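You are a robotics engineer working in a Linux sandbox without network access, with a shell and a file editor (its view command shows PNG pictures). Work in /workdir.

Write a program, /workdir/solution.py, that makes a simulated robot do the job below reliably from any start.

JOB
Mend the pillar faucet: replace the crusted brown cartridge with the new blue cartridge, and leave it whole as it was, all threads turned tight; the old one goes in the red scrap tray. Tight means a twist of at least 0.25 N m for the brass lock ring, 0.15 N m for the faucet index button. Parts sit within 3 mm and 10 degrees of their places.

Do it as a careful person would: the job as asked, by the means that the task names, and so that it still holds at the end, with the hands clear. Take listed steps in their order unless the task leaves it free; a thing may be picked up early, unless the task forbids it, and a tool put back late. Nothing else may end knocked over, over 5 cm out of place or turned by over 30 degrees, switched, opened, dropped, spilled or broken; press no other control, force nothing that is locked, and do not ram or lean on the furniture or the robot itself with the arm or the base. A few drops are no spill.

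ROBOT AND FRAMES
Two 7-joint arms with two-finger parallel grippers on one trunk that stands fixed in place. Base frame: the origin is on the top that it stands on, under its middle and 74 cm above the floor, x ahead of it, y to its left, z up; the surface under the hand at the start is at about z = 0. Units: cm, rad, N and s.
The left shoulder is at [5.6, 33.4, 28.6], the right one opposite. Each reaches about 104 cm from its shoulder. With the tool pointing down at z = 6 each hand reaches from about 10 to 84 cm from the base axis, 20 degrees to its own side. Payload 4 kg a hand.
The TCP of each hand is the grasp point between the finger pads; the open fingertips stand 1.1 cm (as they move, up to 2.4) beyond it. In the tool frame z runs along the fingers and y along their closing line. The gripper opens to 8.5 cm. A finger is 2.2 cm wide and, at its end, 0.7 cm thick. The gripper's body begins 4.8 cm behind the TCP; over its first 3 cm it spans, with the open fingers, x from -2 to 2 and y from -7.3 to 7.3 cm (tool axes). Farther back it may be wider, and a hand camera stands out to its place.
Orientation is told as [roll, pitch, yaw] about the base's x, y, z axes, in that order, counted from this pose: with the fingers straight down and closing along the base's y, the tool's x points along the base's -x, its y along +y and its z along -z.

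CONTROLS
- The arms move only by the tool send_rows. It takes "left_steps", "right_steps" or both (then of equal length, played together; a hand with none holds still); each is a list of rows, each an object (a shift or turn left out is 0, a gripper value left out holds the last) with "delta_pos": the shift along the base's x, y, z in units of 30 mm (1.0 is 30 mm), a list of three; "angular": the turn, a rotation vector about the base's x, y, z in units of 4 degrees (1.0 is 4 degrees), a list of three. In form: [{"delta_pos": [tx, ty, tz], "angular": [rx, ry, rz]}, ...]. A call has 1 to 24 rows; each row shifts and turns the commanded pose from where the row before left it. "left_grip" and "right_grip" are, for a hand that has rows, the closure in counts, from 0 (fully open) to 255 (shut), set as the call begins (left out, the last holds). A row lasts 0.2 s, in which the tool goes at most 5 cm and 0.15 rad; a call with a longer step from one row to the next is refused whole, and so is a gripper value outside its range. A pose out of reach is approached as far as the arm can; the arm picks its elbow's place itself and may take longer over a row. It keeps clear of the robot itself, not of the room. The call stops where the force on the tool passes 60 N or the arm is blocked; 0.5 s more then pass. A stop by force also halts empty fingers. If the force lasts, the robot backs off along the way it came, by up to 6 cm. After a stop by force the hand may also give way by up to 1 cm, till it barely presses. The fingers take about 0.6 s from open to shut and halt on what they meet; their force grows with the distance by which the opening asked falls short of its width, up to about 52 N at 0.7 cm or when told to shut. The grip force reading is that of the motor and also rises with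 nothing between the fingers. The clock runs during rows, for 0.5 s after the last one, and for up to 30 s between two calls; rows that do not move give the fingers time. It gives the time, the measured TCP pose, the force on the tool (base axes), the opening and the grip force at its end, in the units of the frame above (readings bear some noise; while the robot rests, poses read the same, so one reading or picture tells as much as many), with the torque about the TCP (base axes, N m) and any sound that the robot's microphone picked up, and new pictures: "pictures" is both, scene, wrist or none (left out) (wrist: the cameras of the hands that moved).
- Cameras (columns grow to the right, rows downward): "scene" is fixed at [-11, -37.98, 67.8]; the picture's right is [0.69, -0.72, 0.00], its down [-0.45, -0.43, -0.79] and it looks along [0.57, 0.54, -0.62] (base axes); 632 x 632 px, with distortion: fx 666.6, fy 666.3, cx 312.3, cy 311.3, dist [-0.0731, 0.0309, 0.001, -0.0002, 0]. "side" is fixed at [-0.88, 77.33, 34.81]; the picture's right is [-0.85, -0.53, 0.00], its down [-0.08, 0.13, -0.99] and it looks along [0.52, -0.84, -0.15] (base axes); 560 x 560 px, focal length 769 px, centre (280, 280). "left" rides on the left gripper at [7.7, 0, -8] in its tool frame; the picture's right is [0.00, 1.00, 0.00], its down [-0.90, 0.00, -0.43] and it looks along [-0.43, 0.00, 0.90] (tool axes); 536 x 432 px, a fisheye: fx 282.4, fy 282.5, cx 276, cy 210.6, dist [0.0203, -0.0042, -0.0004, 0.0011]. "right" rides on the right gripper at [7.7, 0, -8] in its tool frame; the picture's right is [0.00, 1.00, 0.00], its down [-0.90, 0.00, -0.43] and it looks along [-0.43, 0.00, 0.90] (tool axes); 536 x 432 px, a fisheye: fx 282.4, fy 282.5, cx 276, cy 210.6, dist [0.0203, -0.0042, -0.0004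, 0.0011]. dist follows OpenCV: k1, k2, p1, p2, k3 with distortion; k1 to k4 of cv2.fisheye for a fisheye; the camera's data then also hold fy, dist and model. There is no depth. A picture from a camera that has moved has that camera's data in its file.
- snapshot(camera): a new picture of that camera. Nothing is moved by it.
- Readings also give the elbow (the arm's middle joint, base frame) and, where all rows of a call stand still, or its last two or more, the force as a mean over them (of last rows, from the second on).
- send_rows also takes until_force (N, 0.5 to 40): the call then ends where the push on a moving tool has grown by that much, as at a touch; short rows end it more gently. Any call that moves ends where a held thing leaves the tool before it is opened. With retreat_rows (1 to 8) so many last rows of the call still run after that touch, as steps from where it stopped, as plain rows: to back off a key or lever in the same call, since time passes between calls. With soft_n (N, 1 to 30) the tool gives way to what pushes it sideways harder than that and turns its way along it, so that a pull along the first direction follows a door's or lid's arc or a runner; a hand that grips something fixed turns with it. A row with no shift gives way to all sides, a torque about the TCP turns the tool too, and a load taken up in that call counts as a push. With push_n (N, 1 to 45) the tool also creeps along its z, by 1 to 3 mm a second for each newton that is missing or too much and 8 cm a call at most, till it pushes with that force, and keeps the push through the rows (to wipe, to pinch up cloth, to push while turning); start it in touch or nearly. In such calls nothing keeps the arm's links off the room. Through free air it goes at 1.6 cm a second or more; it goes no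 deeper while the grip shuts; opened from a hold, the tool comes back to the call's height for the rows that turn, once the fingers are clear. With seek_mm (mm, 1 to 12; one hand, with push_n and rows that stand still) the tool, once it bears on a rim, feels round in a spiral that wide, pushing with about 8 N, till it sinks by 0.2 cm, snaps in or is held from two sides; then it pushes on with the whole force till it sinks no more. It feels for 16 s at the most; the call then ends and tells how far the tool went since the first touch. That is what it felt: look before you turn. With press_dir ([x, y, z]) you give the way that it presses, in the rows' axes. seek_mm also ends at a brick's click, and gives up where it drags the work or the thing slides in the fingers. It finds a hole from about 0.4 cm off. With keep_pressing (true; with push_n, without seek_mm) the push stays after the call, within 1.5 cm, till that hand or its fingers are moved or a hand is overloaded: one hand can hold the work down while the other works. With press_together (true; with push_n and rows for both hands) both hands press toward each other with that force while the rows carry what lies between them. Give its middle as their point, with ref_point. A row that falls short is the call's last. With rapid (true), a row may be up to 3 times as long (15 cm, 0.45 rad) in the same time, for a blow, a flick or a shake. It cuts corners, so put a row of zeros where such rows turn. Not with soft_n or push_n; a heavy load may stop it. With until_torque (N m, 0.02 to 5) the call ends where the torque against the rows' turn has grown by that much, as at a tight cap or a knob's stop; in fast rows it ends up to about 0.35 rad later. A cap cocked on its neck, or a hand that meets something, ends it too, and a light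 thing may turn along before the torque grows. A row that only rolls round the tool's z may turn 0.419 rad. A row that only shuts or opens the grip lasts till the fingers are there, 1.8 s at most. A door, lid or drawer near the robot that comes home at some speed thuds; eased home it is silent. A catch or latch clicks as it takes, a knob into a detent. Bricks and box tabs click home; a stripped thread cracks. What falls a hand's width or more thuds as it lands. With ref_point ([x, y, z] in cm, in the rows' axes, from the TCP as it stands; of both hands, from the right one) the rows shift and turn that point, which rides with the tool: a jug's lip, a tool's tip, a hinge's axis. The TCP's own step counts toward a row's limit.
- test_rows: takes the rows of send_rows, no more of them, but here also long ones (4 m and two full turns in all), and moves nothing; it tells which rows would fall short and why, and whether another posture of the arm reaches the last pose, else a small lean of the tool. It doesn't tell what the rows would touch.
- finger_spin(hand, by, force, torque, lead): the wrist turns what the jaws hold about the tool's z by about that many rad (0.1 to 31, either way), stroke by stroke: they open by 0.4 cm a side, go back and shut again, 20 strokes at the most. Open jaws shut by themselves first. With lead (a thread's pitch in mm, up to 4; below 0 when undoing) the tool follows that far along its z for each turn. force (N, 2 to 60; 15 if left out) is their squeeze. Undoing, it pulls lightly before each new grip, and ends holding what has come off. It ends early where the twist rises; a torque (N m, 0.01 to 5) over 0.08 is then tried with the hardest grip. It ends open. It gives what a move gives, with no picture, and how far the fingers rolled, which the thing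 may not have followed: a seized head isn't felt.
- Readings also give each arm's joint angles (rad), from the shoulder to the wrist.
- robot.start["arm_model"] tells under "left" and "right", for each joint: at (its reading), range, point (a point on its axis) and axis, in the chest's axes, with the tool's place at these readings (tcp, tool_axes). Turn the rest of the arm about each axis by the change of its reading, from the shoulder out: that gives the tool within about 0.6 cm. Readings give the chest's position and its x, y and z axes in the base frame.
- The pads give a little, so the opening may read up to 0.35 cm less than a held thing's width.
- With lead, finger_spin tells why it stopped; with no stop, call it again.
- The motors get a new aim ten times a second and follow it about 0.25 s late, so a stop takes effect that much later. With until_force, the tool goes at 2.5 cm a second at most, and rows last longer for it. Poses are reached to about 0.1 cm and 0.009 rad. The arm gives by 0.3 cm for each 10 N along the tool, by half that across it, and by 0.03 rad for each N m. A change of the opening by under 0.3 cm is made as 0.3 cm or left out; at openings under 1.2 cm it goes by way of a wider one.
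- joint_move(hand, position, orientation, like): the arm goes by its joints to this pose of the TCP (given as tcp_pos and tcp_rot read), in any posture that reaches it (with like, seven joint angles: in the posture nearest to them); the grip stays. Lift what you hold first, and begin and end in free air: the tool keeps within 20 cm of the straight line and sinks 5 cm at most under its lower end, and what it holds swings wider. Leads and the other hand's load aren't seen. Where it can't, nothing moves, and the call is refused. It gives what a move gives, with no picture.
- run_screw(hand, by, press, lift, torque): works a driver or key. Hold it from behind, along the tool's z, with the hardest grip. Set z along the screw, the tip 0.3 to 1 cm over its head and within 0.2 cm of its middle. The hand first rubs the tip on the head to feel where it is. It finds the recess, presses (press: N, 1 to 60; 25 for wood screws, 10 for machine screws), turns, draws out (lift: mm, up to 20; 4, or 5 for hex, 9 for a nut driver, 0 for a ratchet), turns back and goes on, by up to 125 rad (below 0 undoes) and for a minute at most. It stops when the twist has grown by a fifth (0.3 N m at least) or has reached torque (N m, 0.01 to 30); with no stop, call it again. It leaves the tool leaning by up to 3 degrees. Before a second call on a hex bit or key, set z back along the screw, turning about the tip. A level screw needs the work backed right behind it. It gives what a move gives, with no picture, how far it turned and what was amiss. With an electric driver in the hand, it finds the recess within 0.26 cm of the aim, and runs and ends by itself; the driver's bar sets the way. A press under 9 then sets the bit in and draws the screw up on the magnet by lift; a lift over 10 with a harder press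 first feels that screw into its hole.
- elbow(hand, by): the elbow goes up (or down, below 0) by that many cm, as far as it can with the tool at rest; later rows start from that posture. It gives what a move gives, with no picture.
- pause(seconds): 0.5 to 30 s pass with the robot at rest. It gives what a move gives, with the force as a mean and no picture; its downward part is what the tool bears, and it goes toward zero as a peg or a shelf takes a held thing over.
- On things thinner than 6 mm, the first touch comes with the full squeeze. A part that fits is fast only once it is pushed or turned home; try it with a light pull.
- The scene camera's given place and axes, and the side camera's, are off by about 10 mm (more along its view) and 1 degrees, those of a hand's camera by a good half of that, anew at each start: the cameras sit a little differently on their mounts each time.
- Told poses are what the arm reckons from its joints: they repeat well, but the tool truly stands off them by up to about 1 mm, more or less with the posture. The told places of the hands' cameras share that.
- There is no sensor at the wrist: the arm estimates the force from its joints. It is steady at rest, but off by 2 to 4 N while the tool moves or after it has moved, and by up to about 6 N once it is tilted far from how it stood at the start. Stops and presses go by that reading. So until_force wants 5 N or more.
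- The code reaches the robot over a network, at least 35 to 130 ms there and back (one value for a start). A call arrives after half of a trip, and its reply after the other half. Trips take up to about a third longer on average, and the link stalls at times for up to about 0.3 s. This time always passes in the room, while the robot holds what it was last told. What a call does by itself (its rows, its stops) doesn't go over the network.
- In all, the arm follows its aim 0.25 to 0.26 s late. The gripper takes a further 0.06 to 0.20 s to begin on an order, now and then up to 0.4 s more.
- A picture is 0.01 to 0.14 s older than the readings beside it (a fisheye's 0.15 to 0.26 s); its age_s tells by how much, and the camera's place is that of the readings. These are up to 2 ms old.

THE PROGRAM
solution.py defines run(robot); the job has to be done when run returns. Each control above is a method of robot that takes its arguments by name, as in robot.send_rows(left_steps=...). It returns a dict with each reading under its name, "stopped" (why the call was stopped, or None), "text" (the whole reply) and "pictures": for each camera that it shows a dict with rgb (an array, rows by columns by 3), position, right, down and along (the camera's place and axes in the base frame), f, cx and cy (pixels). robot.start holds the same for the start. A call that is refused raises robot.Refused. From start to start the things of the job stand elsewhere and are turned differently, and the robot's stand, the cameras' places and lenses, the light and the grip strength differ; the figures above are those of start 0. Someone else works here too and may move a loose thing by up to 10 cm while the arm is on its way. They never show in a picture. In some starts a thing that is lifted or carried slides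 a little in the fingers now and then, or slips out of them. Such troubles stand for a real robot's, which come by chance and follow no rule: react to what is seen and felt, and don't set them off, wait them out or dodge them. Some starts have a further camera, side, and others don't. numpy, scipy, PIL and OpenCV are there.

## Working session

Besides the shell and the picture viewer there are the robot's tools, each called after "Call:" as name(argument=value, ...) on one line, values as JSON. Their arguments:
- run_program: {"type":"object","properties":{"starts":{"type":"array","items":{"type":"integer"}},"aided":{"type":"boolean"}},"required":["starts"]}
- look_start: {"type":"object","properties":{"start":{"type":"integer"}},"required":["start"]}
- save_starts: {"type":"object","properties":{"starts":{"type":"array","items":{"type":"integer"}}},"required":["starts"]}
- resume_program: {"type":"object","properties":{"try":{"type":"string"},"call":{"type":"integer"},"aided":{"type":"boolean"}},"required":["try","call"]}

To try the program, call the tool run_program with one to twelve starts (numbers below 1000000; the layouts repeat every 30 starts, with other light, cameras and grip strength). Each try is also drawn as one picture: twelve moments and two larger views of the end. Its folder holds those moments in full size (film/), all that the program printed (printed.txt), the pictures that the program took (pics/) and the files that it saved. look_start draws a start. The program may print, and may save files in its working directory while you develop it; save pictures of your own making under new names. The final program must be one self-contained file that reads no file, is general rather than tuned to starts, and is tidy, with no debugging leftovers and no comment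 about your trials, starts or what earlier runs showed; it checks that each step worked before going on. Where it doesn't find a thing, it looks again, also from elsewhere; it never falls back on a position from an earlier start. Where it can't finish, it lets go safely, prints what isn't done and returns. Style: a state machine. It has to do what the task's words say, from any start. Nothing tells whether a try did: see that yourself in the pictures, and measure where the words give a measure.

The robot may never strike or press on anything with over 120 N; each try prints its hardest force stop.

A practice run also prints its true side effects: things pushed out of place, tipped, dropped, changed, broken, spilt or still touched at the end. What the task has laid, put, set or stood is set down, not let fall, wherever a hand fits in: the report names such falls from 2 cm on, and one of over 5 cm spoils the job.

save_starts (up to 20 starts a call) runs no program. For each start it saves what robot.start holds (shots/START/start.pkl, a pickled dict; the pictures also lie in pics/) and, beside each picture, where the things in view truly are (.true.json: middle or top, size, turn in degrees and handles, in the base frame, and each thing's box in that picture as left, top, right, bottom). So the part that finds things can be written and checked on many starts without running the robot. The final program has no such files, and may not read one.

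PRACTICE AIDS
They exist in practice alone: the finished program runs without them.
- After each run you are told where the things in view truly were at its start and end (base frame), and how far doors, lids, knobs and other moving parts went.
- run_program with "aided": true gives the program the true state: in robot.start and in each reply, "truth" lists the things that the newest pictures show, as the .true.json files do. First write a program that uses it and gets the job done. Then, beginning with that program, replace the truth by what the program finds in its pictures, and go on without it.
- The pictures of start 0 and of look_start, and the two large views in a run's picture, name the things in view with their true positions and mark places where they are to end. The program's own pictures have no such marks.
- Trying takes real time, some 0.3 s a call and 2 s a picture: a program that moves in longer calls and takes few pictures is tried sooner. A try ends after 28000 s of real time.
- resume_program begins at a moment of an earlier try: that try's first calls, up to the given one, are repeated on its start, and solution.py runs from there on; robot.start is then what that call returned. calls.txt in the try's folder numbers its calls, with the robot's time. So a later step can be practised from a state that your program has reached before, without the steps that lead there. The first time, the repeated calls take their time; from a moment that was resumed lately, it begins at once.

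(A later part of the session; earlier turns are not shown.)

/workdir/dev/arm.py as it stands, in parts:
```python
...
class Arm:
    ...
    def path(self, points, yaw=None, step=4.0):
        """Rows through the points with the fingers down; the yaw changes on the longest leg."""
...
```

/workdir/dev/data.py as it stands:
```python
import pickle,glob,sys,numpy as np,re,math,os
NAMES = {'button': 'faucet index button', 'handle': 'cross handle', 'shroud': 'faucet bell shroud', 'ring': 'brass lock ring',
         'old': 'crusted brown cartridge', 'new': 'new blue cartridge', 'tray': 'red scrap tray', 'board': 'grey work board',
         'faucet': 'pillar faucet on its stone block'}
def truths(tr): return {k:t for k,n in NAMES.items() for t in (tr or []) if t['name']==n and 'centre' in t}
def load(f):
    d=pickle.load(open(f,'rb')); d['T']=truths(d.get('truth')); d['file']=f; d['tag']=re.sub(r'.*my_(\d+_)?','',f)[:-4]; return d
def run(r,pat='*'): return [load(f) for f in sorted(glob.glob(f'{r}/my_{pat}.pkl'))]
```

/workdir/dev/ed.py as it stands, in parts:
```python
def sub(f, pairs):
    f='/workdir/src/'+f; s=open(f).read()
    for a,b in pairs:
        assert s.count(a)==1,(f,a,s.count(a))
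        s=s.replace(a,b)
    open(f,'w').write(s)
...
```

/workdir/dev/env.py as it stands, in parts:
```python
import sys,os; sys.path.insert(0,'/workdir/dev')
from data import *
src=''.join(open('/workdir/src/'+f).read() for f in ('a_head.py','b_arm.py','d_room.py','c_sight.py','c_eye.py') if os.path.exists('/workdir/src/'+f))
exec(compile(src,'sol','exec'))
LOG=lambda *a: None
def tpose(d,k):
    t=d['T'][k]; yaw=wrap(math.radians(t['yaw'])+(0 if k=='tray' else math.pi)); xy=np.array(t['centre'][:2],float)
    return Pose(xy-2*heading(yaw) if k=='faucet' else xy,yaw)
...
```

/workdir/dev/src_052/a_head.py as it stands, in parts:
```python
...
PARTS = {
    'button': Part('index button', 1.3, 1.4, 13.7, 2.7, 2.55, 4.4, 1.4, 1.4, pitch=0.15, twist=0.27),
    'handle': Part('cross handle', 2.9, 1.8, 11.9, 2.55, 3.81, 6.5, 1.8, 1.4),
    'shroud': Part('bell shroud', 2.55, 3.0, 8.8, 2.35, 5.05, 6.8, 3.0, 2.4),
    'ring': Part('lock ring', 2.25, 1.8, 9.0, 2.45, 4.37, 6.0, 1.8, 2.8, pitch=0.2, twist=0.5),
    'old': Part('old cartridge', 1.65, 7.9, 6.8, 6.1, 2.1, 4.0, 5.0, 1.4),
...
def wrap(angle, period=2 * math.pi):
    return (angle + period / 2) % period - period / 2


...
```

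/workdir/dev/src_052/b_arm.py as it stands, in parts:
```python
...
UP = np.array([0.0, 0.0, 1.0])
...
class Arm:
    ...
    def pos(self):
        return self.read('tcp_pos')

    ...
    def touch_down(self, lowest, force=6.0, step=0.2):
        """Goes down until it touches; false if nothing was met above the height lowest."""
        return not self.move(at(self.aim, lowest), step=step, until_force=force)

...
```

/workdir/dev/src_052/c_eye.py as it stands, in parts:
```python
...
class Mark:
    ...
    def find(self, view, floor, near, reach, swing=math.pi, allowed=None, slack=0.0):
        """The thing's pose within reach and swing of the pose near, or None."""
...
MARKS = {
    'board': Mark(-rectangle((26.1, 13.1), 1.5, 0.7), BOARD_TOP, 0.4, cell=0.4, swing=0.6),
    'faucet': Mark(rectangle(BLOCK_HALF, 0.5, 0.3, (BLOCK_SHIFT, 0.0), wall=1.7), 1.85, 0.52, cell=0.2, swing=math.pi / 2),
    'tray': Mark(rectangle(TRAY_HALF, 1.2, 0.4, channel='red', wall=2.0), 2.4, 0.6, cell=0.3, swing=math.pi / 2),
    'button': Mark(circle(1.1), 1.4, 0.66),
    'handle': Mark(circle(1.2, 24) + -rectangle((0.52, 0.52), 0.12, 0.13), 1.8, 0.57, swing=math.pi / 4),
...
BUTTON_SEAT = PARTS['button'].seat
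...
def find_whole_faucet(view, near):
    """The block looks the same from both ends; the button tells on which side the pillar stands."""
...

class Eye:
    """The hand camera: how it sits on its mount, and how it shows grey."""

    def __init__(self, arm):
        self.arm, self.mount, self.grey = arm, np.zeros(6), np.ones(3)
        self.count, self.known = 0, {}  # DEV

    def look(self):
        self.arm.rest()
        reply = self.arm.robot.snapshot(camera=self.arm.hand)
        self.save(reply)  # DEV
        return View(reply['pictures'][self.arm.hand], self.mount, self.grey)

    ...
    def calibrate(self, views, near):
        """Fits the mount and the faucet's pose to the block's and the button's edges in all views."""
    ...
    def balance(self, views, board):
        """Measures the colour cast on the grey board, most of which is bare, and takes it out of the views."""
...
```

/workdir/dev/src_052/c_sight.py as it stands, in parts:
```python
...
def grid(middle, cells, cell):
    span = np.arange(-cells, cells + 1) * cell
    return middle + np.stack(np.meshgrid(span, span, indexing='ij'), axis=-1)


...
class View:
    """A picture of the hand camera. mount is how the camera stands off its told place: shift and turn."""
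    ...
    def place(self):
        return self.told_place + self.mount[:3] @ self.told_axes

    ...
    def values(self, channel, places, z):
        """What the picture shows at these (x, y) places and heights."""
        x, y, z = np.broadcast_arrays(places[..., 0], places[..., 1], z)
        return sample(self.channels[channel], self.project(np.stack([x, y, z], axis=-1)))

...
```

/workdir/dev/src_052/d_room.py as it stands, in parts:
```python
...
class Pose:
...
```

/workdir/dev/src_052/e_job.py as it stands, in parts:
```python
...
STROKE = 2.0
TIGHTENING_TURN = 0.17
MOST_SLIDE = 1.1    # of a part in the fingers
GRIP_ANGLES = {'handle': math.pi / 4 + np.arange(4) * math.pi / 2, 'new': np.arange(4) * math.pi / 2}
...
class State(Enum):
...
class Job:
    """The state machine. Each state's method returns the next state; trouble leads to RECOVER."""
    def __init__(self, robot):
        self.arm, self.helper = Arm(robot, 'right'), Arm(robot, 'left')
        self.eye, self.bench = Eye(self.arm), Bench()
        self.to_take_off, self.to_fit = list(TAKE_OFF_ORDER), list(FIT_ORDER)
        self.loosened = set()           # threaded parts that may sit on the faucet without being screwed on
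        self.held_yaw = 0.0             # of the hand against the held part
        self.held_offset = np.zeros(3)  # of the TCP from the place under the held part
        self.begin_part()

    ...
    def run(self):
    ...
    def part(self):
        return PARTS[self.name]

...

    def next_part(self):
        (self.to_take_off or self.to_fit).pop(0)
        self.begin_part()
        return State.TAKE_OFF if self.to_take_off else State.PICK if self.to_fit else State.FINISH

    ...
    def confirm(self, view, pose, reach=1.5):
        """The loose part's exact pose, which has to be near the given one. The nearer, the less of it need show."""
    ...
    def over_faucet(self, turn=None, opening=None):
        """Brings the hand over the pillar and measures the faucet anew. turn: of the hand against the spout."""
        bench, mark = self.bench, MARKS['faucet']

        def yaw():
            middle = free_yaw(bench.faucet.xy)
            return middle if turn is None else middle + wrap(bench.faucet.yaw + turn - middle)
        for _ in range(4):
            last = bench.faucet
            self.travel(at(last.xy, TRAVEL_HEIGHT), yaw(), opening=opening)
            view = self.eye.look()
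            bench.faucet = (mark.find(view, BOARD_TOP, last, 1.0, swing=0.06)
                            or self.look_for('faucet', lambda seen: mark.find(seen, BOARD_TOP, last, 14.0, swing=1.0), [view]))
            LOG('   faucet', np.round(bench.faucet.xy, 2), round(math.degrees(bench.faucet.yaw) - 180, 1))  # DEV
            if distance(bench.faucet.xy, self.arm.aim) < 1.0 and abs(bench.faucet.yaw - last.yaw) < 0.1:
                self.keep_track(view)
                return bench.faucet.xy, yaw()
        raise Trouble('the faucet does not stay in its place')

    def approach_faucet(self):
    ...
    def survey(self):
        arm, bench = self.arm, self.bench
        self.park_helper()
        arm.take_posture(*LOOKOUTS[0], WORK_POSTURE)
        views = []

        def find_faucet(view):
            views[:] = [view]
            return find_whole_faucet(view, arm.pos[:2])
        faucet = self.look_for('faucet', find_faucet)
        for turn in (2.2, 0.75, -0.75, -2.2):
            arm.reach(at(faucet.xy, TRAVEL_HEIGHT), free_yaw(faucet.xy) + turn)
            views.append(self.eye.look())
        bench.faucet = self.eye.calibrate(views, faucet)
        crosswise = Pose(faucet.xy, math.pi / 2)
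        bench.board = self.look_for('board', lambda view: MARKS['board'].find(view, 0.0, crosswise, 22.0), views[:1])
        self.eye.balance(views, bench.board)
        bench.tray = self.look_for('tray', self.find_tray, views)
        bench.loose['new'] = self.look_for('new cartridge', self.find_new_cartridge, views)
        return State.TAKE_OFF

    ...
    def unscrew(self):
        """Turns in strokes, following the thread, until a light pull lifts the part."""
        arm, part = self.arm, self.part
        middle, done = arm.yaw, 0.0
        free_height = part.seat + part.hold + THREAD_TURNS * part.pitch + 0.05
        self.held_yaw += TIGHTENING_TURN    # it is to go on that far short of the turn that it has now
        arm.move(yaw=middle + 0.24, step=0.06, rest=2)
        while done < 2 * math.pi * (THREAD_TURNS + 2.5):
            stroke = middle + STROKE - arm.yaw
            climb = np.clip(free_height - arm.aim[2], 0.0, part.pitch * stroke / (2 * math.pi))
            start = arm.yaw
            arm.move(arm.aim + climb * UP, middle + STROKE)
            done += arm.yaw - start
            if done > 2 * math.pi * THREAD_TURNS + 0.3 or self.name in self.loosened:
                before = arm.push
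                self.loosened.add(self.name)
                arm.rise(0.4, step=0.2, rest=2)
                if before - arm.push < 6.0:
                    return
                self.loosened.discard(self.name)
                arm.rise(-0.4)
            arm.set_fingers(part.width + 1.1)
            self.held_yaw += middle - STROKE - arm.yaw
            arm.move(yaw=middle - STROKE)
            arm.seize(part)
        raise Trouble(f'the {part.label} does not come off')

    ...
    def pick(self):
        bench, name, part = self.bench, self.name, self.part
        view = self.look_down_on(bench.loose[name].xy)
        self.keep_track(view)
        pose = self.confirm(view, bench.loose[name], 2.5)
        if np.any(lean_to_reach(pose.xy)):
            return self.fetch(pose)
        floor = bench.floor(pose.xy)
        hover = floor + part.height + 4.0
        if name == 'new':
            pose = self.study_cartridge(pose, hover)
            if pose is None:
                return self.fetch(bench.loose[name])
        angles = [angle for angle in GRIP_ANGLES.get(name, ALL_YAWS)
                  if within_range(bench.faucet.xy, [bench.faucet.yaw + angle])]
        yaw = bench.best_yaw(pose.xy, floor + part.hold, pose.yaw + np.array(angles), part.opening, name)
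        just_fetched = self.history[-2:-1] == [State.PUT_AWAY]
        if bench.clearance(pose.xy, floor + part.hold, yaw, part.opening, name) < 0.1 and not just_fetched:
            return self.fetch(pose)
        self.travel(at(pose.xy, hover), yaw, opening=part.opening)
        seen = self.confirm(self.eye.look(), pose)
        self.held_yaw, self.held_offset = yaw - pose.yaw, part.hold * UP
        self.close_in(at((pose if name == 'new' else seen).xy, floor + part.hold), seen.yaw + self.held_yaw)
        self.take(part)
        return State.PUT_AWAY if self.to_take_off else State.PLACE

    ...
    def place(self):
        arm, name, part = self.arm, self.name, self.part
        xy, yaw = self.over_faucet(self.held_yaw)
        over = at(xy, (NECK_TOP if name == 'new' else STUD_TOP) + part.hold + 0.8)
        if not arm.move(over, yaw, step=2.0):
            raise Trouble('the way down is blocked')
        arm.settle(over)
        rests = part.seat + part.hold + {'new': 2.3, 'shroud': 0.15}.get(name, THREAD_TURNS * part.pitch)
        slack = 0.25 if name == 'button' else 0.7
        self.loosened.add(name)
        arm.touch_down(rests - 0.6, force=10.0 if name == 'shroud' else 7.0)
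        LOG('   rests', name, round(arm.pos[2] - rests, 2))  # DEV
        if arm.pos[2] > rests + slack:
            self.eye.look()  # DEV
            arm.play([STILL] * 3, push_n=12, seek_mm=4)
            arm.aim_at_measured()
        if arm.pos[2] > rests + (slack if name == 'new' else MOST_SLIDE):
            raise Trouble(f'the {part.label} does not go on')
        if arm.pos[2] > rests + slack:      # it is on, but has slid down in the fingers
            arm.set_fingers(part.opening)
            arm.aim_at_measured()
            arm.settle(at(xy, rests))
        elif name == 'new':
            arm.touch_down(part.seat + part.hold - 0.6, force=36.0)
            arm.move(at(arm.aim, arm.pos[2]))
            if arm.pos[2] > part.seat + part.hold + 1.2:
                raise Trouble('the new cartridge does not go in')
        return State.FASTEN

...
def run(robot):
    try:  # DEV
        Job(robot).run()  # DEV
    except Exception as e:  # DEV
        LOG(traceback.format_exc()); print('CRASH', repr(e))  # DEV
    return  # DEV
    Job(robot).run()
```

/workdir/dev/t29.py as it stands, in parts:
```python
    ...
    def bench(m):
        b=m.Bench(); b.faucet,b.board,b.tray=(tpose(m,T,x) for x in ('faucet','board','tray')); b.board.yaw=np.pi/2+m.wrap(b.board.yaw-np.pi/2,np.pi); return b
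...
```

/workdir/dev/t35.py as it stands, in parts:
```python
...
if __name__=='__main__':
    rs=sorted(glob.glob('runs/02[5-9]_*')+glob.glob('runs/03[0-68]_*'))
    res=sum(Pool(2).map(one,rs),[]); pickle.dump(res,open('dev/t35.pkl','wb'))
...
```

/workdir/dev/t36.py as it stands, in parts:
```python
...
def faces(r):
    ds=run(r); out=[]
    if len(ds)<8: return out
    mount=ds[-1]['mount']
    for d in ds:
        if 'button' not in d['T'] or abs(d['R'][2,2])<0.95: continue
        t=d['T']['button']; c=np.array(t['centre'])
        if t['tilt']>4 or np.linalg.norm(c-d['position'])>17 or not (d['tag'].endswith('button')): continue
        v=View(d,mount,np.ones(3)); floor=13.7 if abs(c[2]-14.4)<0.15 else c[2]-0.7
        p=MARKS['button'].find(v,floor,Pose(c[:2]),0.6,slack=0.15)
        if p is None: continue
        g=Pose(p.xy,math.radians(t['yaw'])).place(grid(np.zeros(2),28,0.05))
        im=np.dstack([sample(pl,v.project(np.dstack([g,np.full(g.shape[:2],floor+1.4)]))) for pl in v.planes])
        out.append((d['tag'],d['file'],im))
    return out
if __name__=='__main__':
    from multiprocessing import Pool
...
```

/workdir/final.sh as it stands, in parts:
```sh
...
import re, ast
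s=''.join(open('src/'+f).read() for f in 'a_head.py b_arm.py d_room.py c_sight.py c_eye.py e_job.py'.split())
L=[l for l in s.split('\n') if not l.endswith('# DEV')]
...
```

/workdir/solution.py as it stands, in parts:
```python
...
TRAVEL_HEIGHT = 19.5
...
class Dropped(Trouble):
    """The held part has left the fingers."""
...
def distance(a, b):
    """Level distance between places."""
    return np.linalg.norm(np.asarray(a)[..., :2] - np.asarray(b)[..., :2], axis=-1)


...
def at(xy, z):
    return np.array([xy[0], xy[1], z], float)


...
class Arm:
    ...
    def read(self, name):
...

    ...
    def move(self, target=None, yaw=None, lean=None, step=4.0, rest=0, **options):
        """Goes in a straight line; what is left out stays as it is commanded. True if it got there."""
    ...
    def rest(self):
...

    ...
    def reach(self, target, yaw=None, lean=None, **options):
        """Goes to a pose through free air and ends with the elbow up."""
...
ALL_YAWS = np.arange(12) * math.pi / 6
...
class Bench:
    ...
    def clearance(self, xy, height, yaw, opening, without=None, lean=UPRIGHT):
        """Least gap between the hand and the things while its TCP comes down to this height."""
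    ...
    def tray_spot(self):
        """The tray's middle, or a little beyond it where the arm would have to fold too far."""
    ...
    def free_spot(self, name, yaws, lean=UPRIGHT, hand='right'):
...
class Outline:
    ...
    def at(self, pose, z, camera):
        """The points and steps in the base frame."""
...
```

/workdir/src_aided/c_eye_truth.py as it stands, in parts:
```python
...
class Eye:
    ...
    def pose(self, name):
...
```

View /tmp/a.png

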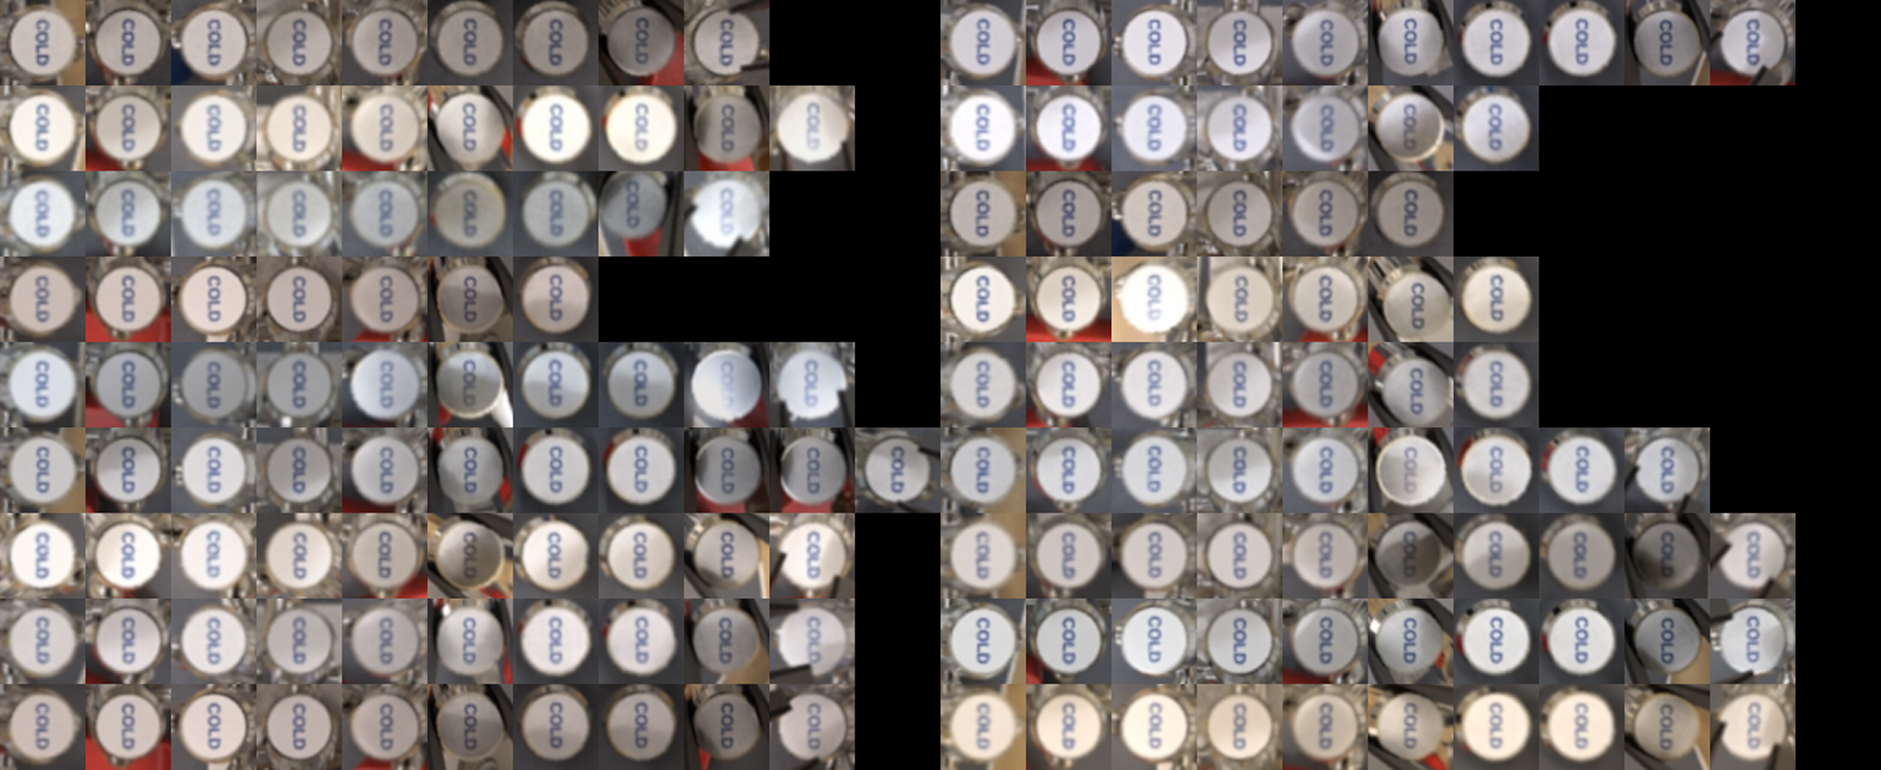

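```bash
cd /workdir && cat > dev/t37.py <<'E'
"""button turn from its lettering"""
import sys; sys.path.insert(0,'/workdir/dev')
from env import *
def face(view,pose,floor,cells,ch):
    p=view.values('blue' if ch=='blue' else 'pale',pose.place(grid(np.zeros(2),cells,0.05)),floor+1.4)
    p=np.nan_to_num(p)
    return p-cv2.GaussianBlur(p,(0,0),3.0) if ch=='high' else p
def one(r):
    ds=run(r); out=[]
    if len(ds)<8: return out
    mount=ds[-1]['mount']; T={}
    for d in ds[:8]:
        for k,v in d['T'].items(): T.setdefault(k,v)
    if 'faucet' not in T: return out
    fa=tpose({'T':T},'faucet'); sv=[View(d,mount,np.ones(3)) for d in ds[1:5]]
    ps=[MARKS['button'].find(v,13.7,fa,0.6,slack=0.3) for v in sv]
    refs={ch:np.mean([face(v,p,13.7,14,ch) for v,p in zip(sv,ps)],axis=0) for ch in ('pale','blue','high')}
    for d in ds:
        if 'button' not in d['T'] or abs(d['R'][2,2])<0.95: continue
        t=d['T']['button']; c=np.array(t['centre'])
        if t['tilt']>4 or np.linalg.norm(c-d['position'])>17 or c[2]>5 or not d['tag'].endswith('button'): continue
        v=View(d,mount,np.ones(3)); floor=c[2]-0.7
        p=MARKS['button'].find(v,floor,Pose(c[:2]),0.6,slack=0.15)
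        if p is None: continue
        yaws=np.arange(180)*math.pi/90; row=[]
        for ch,ref in refs.items():
            f=np.array([cv2.matchTemplate(face(v,Pose(p.xy,y),floor,16,ch),ref,cv2.TM_CCOEFF_NORMED).max() for y in yaws])
            k=np.argmax(f); row+=[math.degrees(wrap(yaws[k]-math.radians(t['yaw'])-math.pi)),f[k],f[np.abs(wrap(yaws-yaws[k]))>0.6].max()]
        out.append((d['file'],row))
    return out
if __name__=='__main__':
    from multiprocessing import Pool
    res=sum(Pool(2).map(one,sorted(glob.glob('runs/02[6-9]_*')+glob.glob('runs/03[0-68]_*'))),[])
    R=np.array([r for _,r in res]); print(len(R))
    for i,ch in enumerate(('pale','blue','high')):
        e,f,s=R[:,3*i:3*i+3].T; ok=np.abs(e)<8
        print(ch,'wrong',(~ok).sum(),'fits of wrong',np.round(f[~ok],2),'err mean %.1f sd %.1f max %.1f'%(e[ok].mean(),e[ok].std(),np.abs(e[ok]).max()),'fit min/5%/med',np.round(np.percentile(f,[0,5,50]),2),'margin min/5%',np.round(np.percentile(f-s,[0,5]),2))
E
python3 dev/t37.py; for r in runs/036_* runs/038_*; do echo $r $(grep -h "rests ring" $r/my_log.txt) $(grep -h -B2 "rests ring" $r/my_log.txt | grep -o "F=\[[^]]*\]"); done
```

```text
103
pale wrong 13 fits of wrong [0.69 0.82 0.82 0.82 0.81 0.73 0.81 0.78 0.82 0.74 0.76 0.38 0.38] err mean 0.1 sd 0.8 max 2.0 fit min/5%/med [0.38 0.73 0.94] margin min/5% [0.01 0.02]
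blue wrong 6 fits of wrong [0.81 0.91 0.91 0.89 0.86 0.85] err mean 0.0 sd 0.8 max 2.0 fit min/5%/med [0.8  0.86 0.98] margin min/5% [0.   0.01]
high wrong 2 fits of wrong [0.61 0.54] err mean 0.0 sd 0.8 max 2.0 fit min/5%/med [0.54 0.88 0.93] margin min/5% [0.08 0.31]
runs/036_start100 rests ring 0.19 F=[-2.7 -1.3 -4.2]
runs/036_start101 rests ring -0.11 F=[0.3 1.0 1.2]
runs/036_start90 rests ring 0.01 F=[-1.3 -0.7 -0.4]
runs/036_start91 rests ring -0.02 F=[-0.3 -0.5 1.6]
runs/036_start92 rests ring -0.11 F=[0.5 0.9 1.1]
runs/036_start93 rests ring -0.07 F=[-0.7 1.9 1.0]
runs/036_start94 rests ring -0.04 F=[-0.3 0.3 1.5]
runs/036_start95 rests ring -0.01 F=[1.3 -0.6 0.9]
runs/036_start96 rests ring 0.06 F=[1.1 0.3 0.7]
runs/036_start97 rests ring 0.11 F=[-1.8 -1.1 1.1]
runs/036_start98 rests ring 0.68 F=[1.3 -1.8 1.8]
runs/036_start99 rests ring -0.1 F=[1.0 0.3 0.8]
runs/038_start105 rests ring -0.03 F=[-1.0 1.9 0.9]
runs/038_start109 rests ring 0.24 F=[-3.5 1.3 0.8]
runs/038_start113 rests ring 0.04 F=[0.5 1.4 1.9]
```

```bash
cd /workdir && cat > /tmp/e.py <<'E'
import sys; sys.path.insert(0,'dev')
from ed import *
sub('c_eye.py',[
('''class Eye:
''','''def button_face(view, pose, floor, cells=14):
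    """The button's lettering, freed of light and shade, in a plan that is turned with the pose."""
    places = pose.place(grid(np.zeros(2), cells, 0.05))
    plan = np.nan_to_num(view.values('pale', places, floor + PARTS['button'].height))
    return plan - cv2.GaussianBlur(plan, (0, 0), 3.0)


def button_yaw(view, pose, floor, lettering):
    """The yaw at which the button shows this lettering; that of the pose if the view doesn't tell."""
    yaws = np.arange(180) * math.pi / 90
    fits = [cv2.matchTemplate(button_face(view, Pose(pose.xy, yaw), floor, 16), lettering, cv2.TM_CCOEFF_NORMED).max()
            for yaw in yaws]
    LOG('     lettering', round(math.degrees(wrap(yaws[np.argmax(fits)] - pose.yaw))), f'fit {max(fits):.2f}')  # DEV
    return yaws[np.argmax(fits)] if max(fits) > 0.7 else pose.yaw


class Eye:
'''),
])
sub('e_job.py',[
('''TIGHTENING_TURN = 0.17
''','''TIGHTENING_TURN = 0.17      # by which a threaded part ends farther round than it was set on
'''),
('''        self.held_yaw = 0.0             # of the hand against the held part
''','''        self.lettering = None           # of the button, as it shows on the whole faucet
        self.held_yaw = 0.0             # of the hand against the held part
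'''),
('''        self.eye.balance(views, bench.board)
''','''        self.eye.balance(views, bench.board)
        self.lettering = np.mean([button_face(view, bench.faucet, BUTTON_SEAT) for view in views[1:]], axis=0)
'''),
('''        self.held_yaw += TIGHTENING_TURN    # it is to go on that far short of the turn that it has now
''',''),
('''        seen = self.confirm(self.eye.look(), pose)
        self.held_yaw, self.held_offset = yaw - pose.yaw, part.hold * UP
''','''        view = self.eye.look()
        seen = self.confirm(view, pose)
        if name == 'button':
            planned = pose.yaw
            pose = seen = bench.loose[name] = Pose(seen.xy, button_yaw(view, seen, floor, self.lettering))
            if abs(wrap(pose.yaw - planned)) > 0.3 and self.history[-2] is not State.PICK:
                return State.PICK   # it has been turned, so the grip is planned anew
        self.held_yaw, self.held_offset = yaw - pose.yaw, part.hold * UP
'''),
('''        xy, yaw = self.over_faucet(self.held_yaw)
''','''        xy, yaw = self.over_faucet(self.held_yaw + (TIGHTENING_TURN if part.pitch else 0.0))
'''),
('''        LOG('   rests', name''','''        if part.pitch and arm.pos[2] > rests + 0.15:    # a rub on the way may have passed for the touch
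            arm.touch_down(rests - 0.6, force=7.0)
        LOG('   rests', name'''),
])
E
python3 /tmp/e.py; grep -n "history\[-2" src/e_job.py
cat > dev/t38.py <<'E'
"""button turn with the program's own calibration"""
import sys; sys.path.insert(0,'/workdir/dev')
from env import *
import env
def one(r):
    ds=run(r); out=[]
    if len(ds)<8: return out
    eye=Eye(None); views=[View(d,eye.mount,eye.grey) for d in ds[:5]]
    f=find_whole_faucet(views[0],np.array([29.,8.]))
    if f is None: return out
    fa=eye.calibrate(views,f); ref=np.mean([button_face(v,fa,BUTTON_SEAT) for v in views[1:]],axis=0)
    L=[]; env.LOG=lambda *a: L.append(a)
    for d in ds:
        if 'button' not in d['T'] or abs(d['R'][2,2])<0.95: continue
        t=d['T']['button']; c=np.array(t['centre'])
        if t['tilt']>4 or np.linalg.norm(c-d['position'])>17 or c[2]>5 or not d['tag'].endswith('button'): continue
        v=View(d,eye.mount,eye.grey); floor=c[2]-0.7
        p=MARKS['button'].find(v,floor,Pose(c[:2],math.radians(t['yaw'])+math.pi),0.6,slack=0.15)
        if p is None: continue
        button_yaw(v,p,floor,ref); out.append((d['file'],L[-1][1],float(L[-1][2][4:])))
    return out
if __name__=='__main__':
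    from multiprocessing import Pool
    res=sum(Pool(2).map(one,sorted(glob.glob('runs/02[6-9]_*')+glob.glob('runs/03[0-68]_*'))),[])
    e,f=np.array([r[1:] for r in res]).T; ok=np.abs(e)<8
    print(len(e),'sd',e[ok].std(),'mean',e[ok].mean(),'fit',np.percentile(f,[0,5,25,50]))
    for r in res:
        if abs(r[1])>3 or r[2]<0.78: print(r)
E
python3 dev/t38.py
```

```text
363:        just_fetched = self.history[-2:-1] == [State.PUT_AWAY]
372:            if abs(wrap(pose.yaw - planned)) > 0.3 and self.history[-2] is not State.PICK:
103 sd 0.9045678434854387 mean -0.18627450980392157 fit [0.63  0.817 0.91  0.93 ]
('runs/026_start35/my_078_recover_button.pkl', 179, 0.63)
('runs/036_start95/my_058_pick_button.pkl', -2, 0.64)
('runs/036_start95/my_059_recover_button.pkl', -2, 0.63)
```

```bash
cd /workdir && cat > /tmp/e.py <<'E'
import sys; sys.path.insert(0,'dev')
from ed import *
sub('e_job.py',[
('''    def next_part(self):
''','''    def came_from(self, state):
        return self.history[-2:-1] == [state]

    def next_part(self):
'''),
('''        just_fetched = self.history[-2:-1] == [State.PUT_AWAY]
        if bench.clearance(pose.xy, floor + part.hold, yaw, part.opening, name) < 0.1 and not just_fetched:
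''','''        if bench.clearance(pose.xy, floor + part.hold, yaw, part.opening, name) < 0.1 and not self.came_from(State.PUT_AWAY):
'''),
('''self.history[-2] is not State.PICK:''','''not self.came_from(State.PICK):'''),
])
E
python3 /tmp/e.py
cat > dev/fault2.py <<'E'


class FaultJob(Job):
    """Lets the button and one other part fall, for practice of the recovery."""

    def survey(self):
        state = Job.survey(self)
        self.rng = np.random.default_rng(int(abs(self.bench.faucet.xy[0] * 1e5)))
        others = [('away', n) for n in ('shroud', 'ring', 'old')] + [('place', n) for n in ('new', 'new', 'ring', 'shroud', 'handle')]
        self.drops = {(self.rng.choice(['away', 'place']), 'button'), others[self.rng.integers(len(others))]}
        print('drops', sorted(map(lambda d: (str(d[0]), d[1]), self.drops)))
        return state

    def let_fall(self, when, goal):
        if (when, self.name) not in self.drops or self.fallen or np.any(self.arm.lean):
            return
        self.drops = self.drops - {(when, self.name)}
        arm, rng = self.arm, self.rng
        arm.reach(at(arm.aim, TRAVEL_HEIGHT))
        start = arm.aim; goal = at(goal(), TRAVEL_HEIGHT); L = distance(start, goal)
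        f = rng.uniform(3.0, L) / L if when == 'away' else rng.uniform(0, max(L - 5, 0.1)) / L
        arm.move(start + f * (goal - start))
        LOG('DROP', self.name, round(f * L, 1), round(L, 1))
        arm.move(arm.aim + (goal - start) / L * min(3.0, (1 - f) * L + 1), opening=max(self.part.opening, arm.width + 1), rest=3)
        arm.rest()
        raise Dropped('test drop')

    def put_away(self):
        self.let_fall('away', lambda: self.bench.tray_spot() if self.name == 'old' else self.bench.free_spot(self.name, ALL_YAWS))
        return Job.put_away(self)

    def place(self):
        self.let_fall('place', lambda: self.bench.faucet.xy)
        return Job.place(self)


def run(robot):
    try:
        FaultJob(robot).run()
    except Exception as e:
        LOG(traceback.format_exc()); print('CRASH', repr(e))
E
./build.sh; cat dev/fault2.py >> solution.py; python3 -c "import ast;ast.parse(open('solution.py').read())" && echo ok; sed -n '/def pick(self)/,/def look_down_on/p' src/e_job.py
```

```text
ok
    def pick(self):
        bench, name, part = self.bench, self.name, self.part
        view = self.look_down_on(bench.loose[name].xy)
        self.keep_track(view)
        pose = self.confirm(view, bench.loose[name], 2.5)
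        if np.any(lean_to_reach(pose.xy)):
            return self.fetch(pose)
        floor = bench.floor(pose.xy)
        hover = floor + part.height + 4.0
        if name == 'new':
            pose = self.study_cartridge(pose, hover)
            if pose is None:
                return self.fetch(bench.loose[name])
        angles = [angle for angle in GRIP_ANGLES.get(name, ALL_YAWS)
                  if within_range(bench.faucet.xy, [bench.faucet.yaw + angle])]
        yaw = bench.best_yaw(pose.xy, floor + part.hold, pose.yaw + np.array(angles), part.opening, name)
        if bench.clearance(pose.xy, floor + part.hold, yaw, part.opening, name) < 0.1 and not self.came_from(State.PUT_AWAY):
            return self.fetch(pose)
        self.travel(at(pose.xy, hover), yaw, opening=part.opening)
        view = self.eye.look()
        seen = self.confirm(view, pose)
        if name == 'button':
            planned = pose.yaw
            pose = seen = bench.loose[name] = Pose(seen.xy, button_yaw(view, seen, floor, self.lettering))
            if abs(wrap(pose.yaw - planned)) > 0.3 and not self.came_from(State.PICK):
                return State.PICK   # it has been turned, so the grip is planned anew
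        self.held_yaw, self.held_offset = yaw - pose.yaw, part.hold * UP
        self.close_in(at((pose if name == 'new' else seen).xy, floor + part.hold), seen.yaw + self.held_yaw)
        self.take(part)
        return State.PUT_AWAY if self.to_take_off else State.PLACE

    def look_down_on(self, xy):
```

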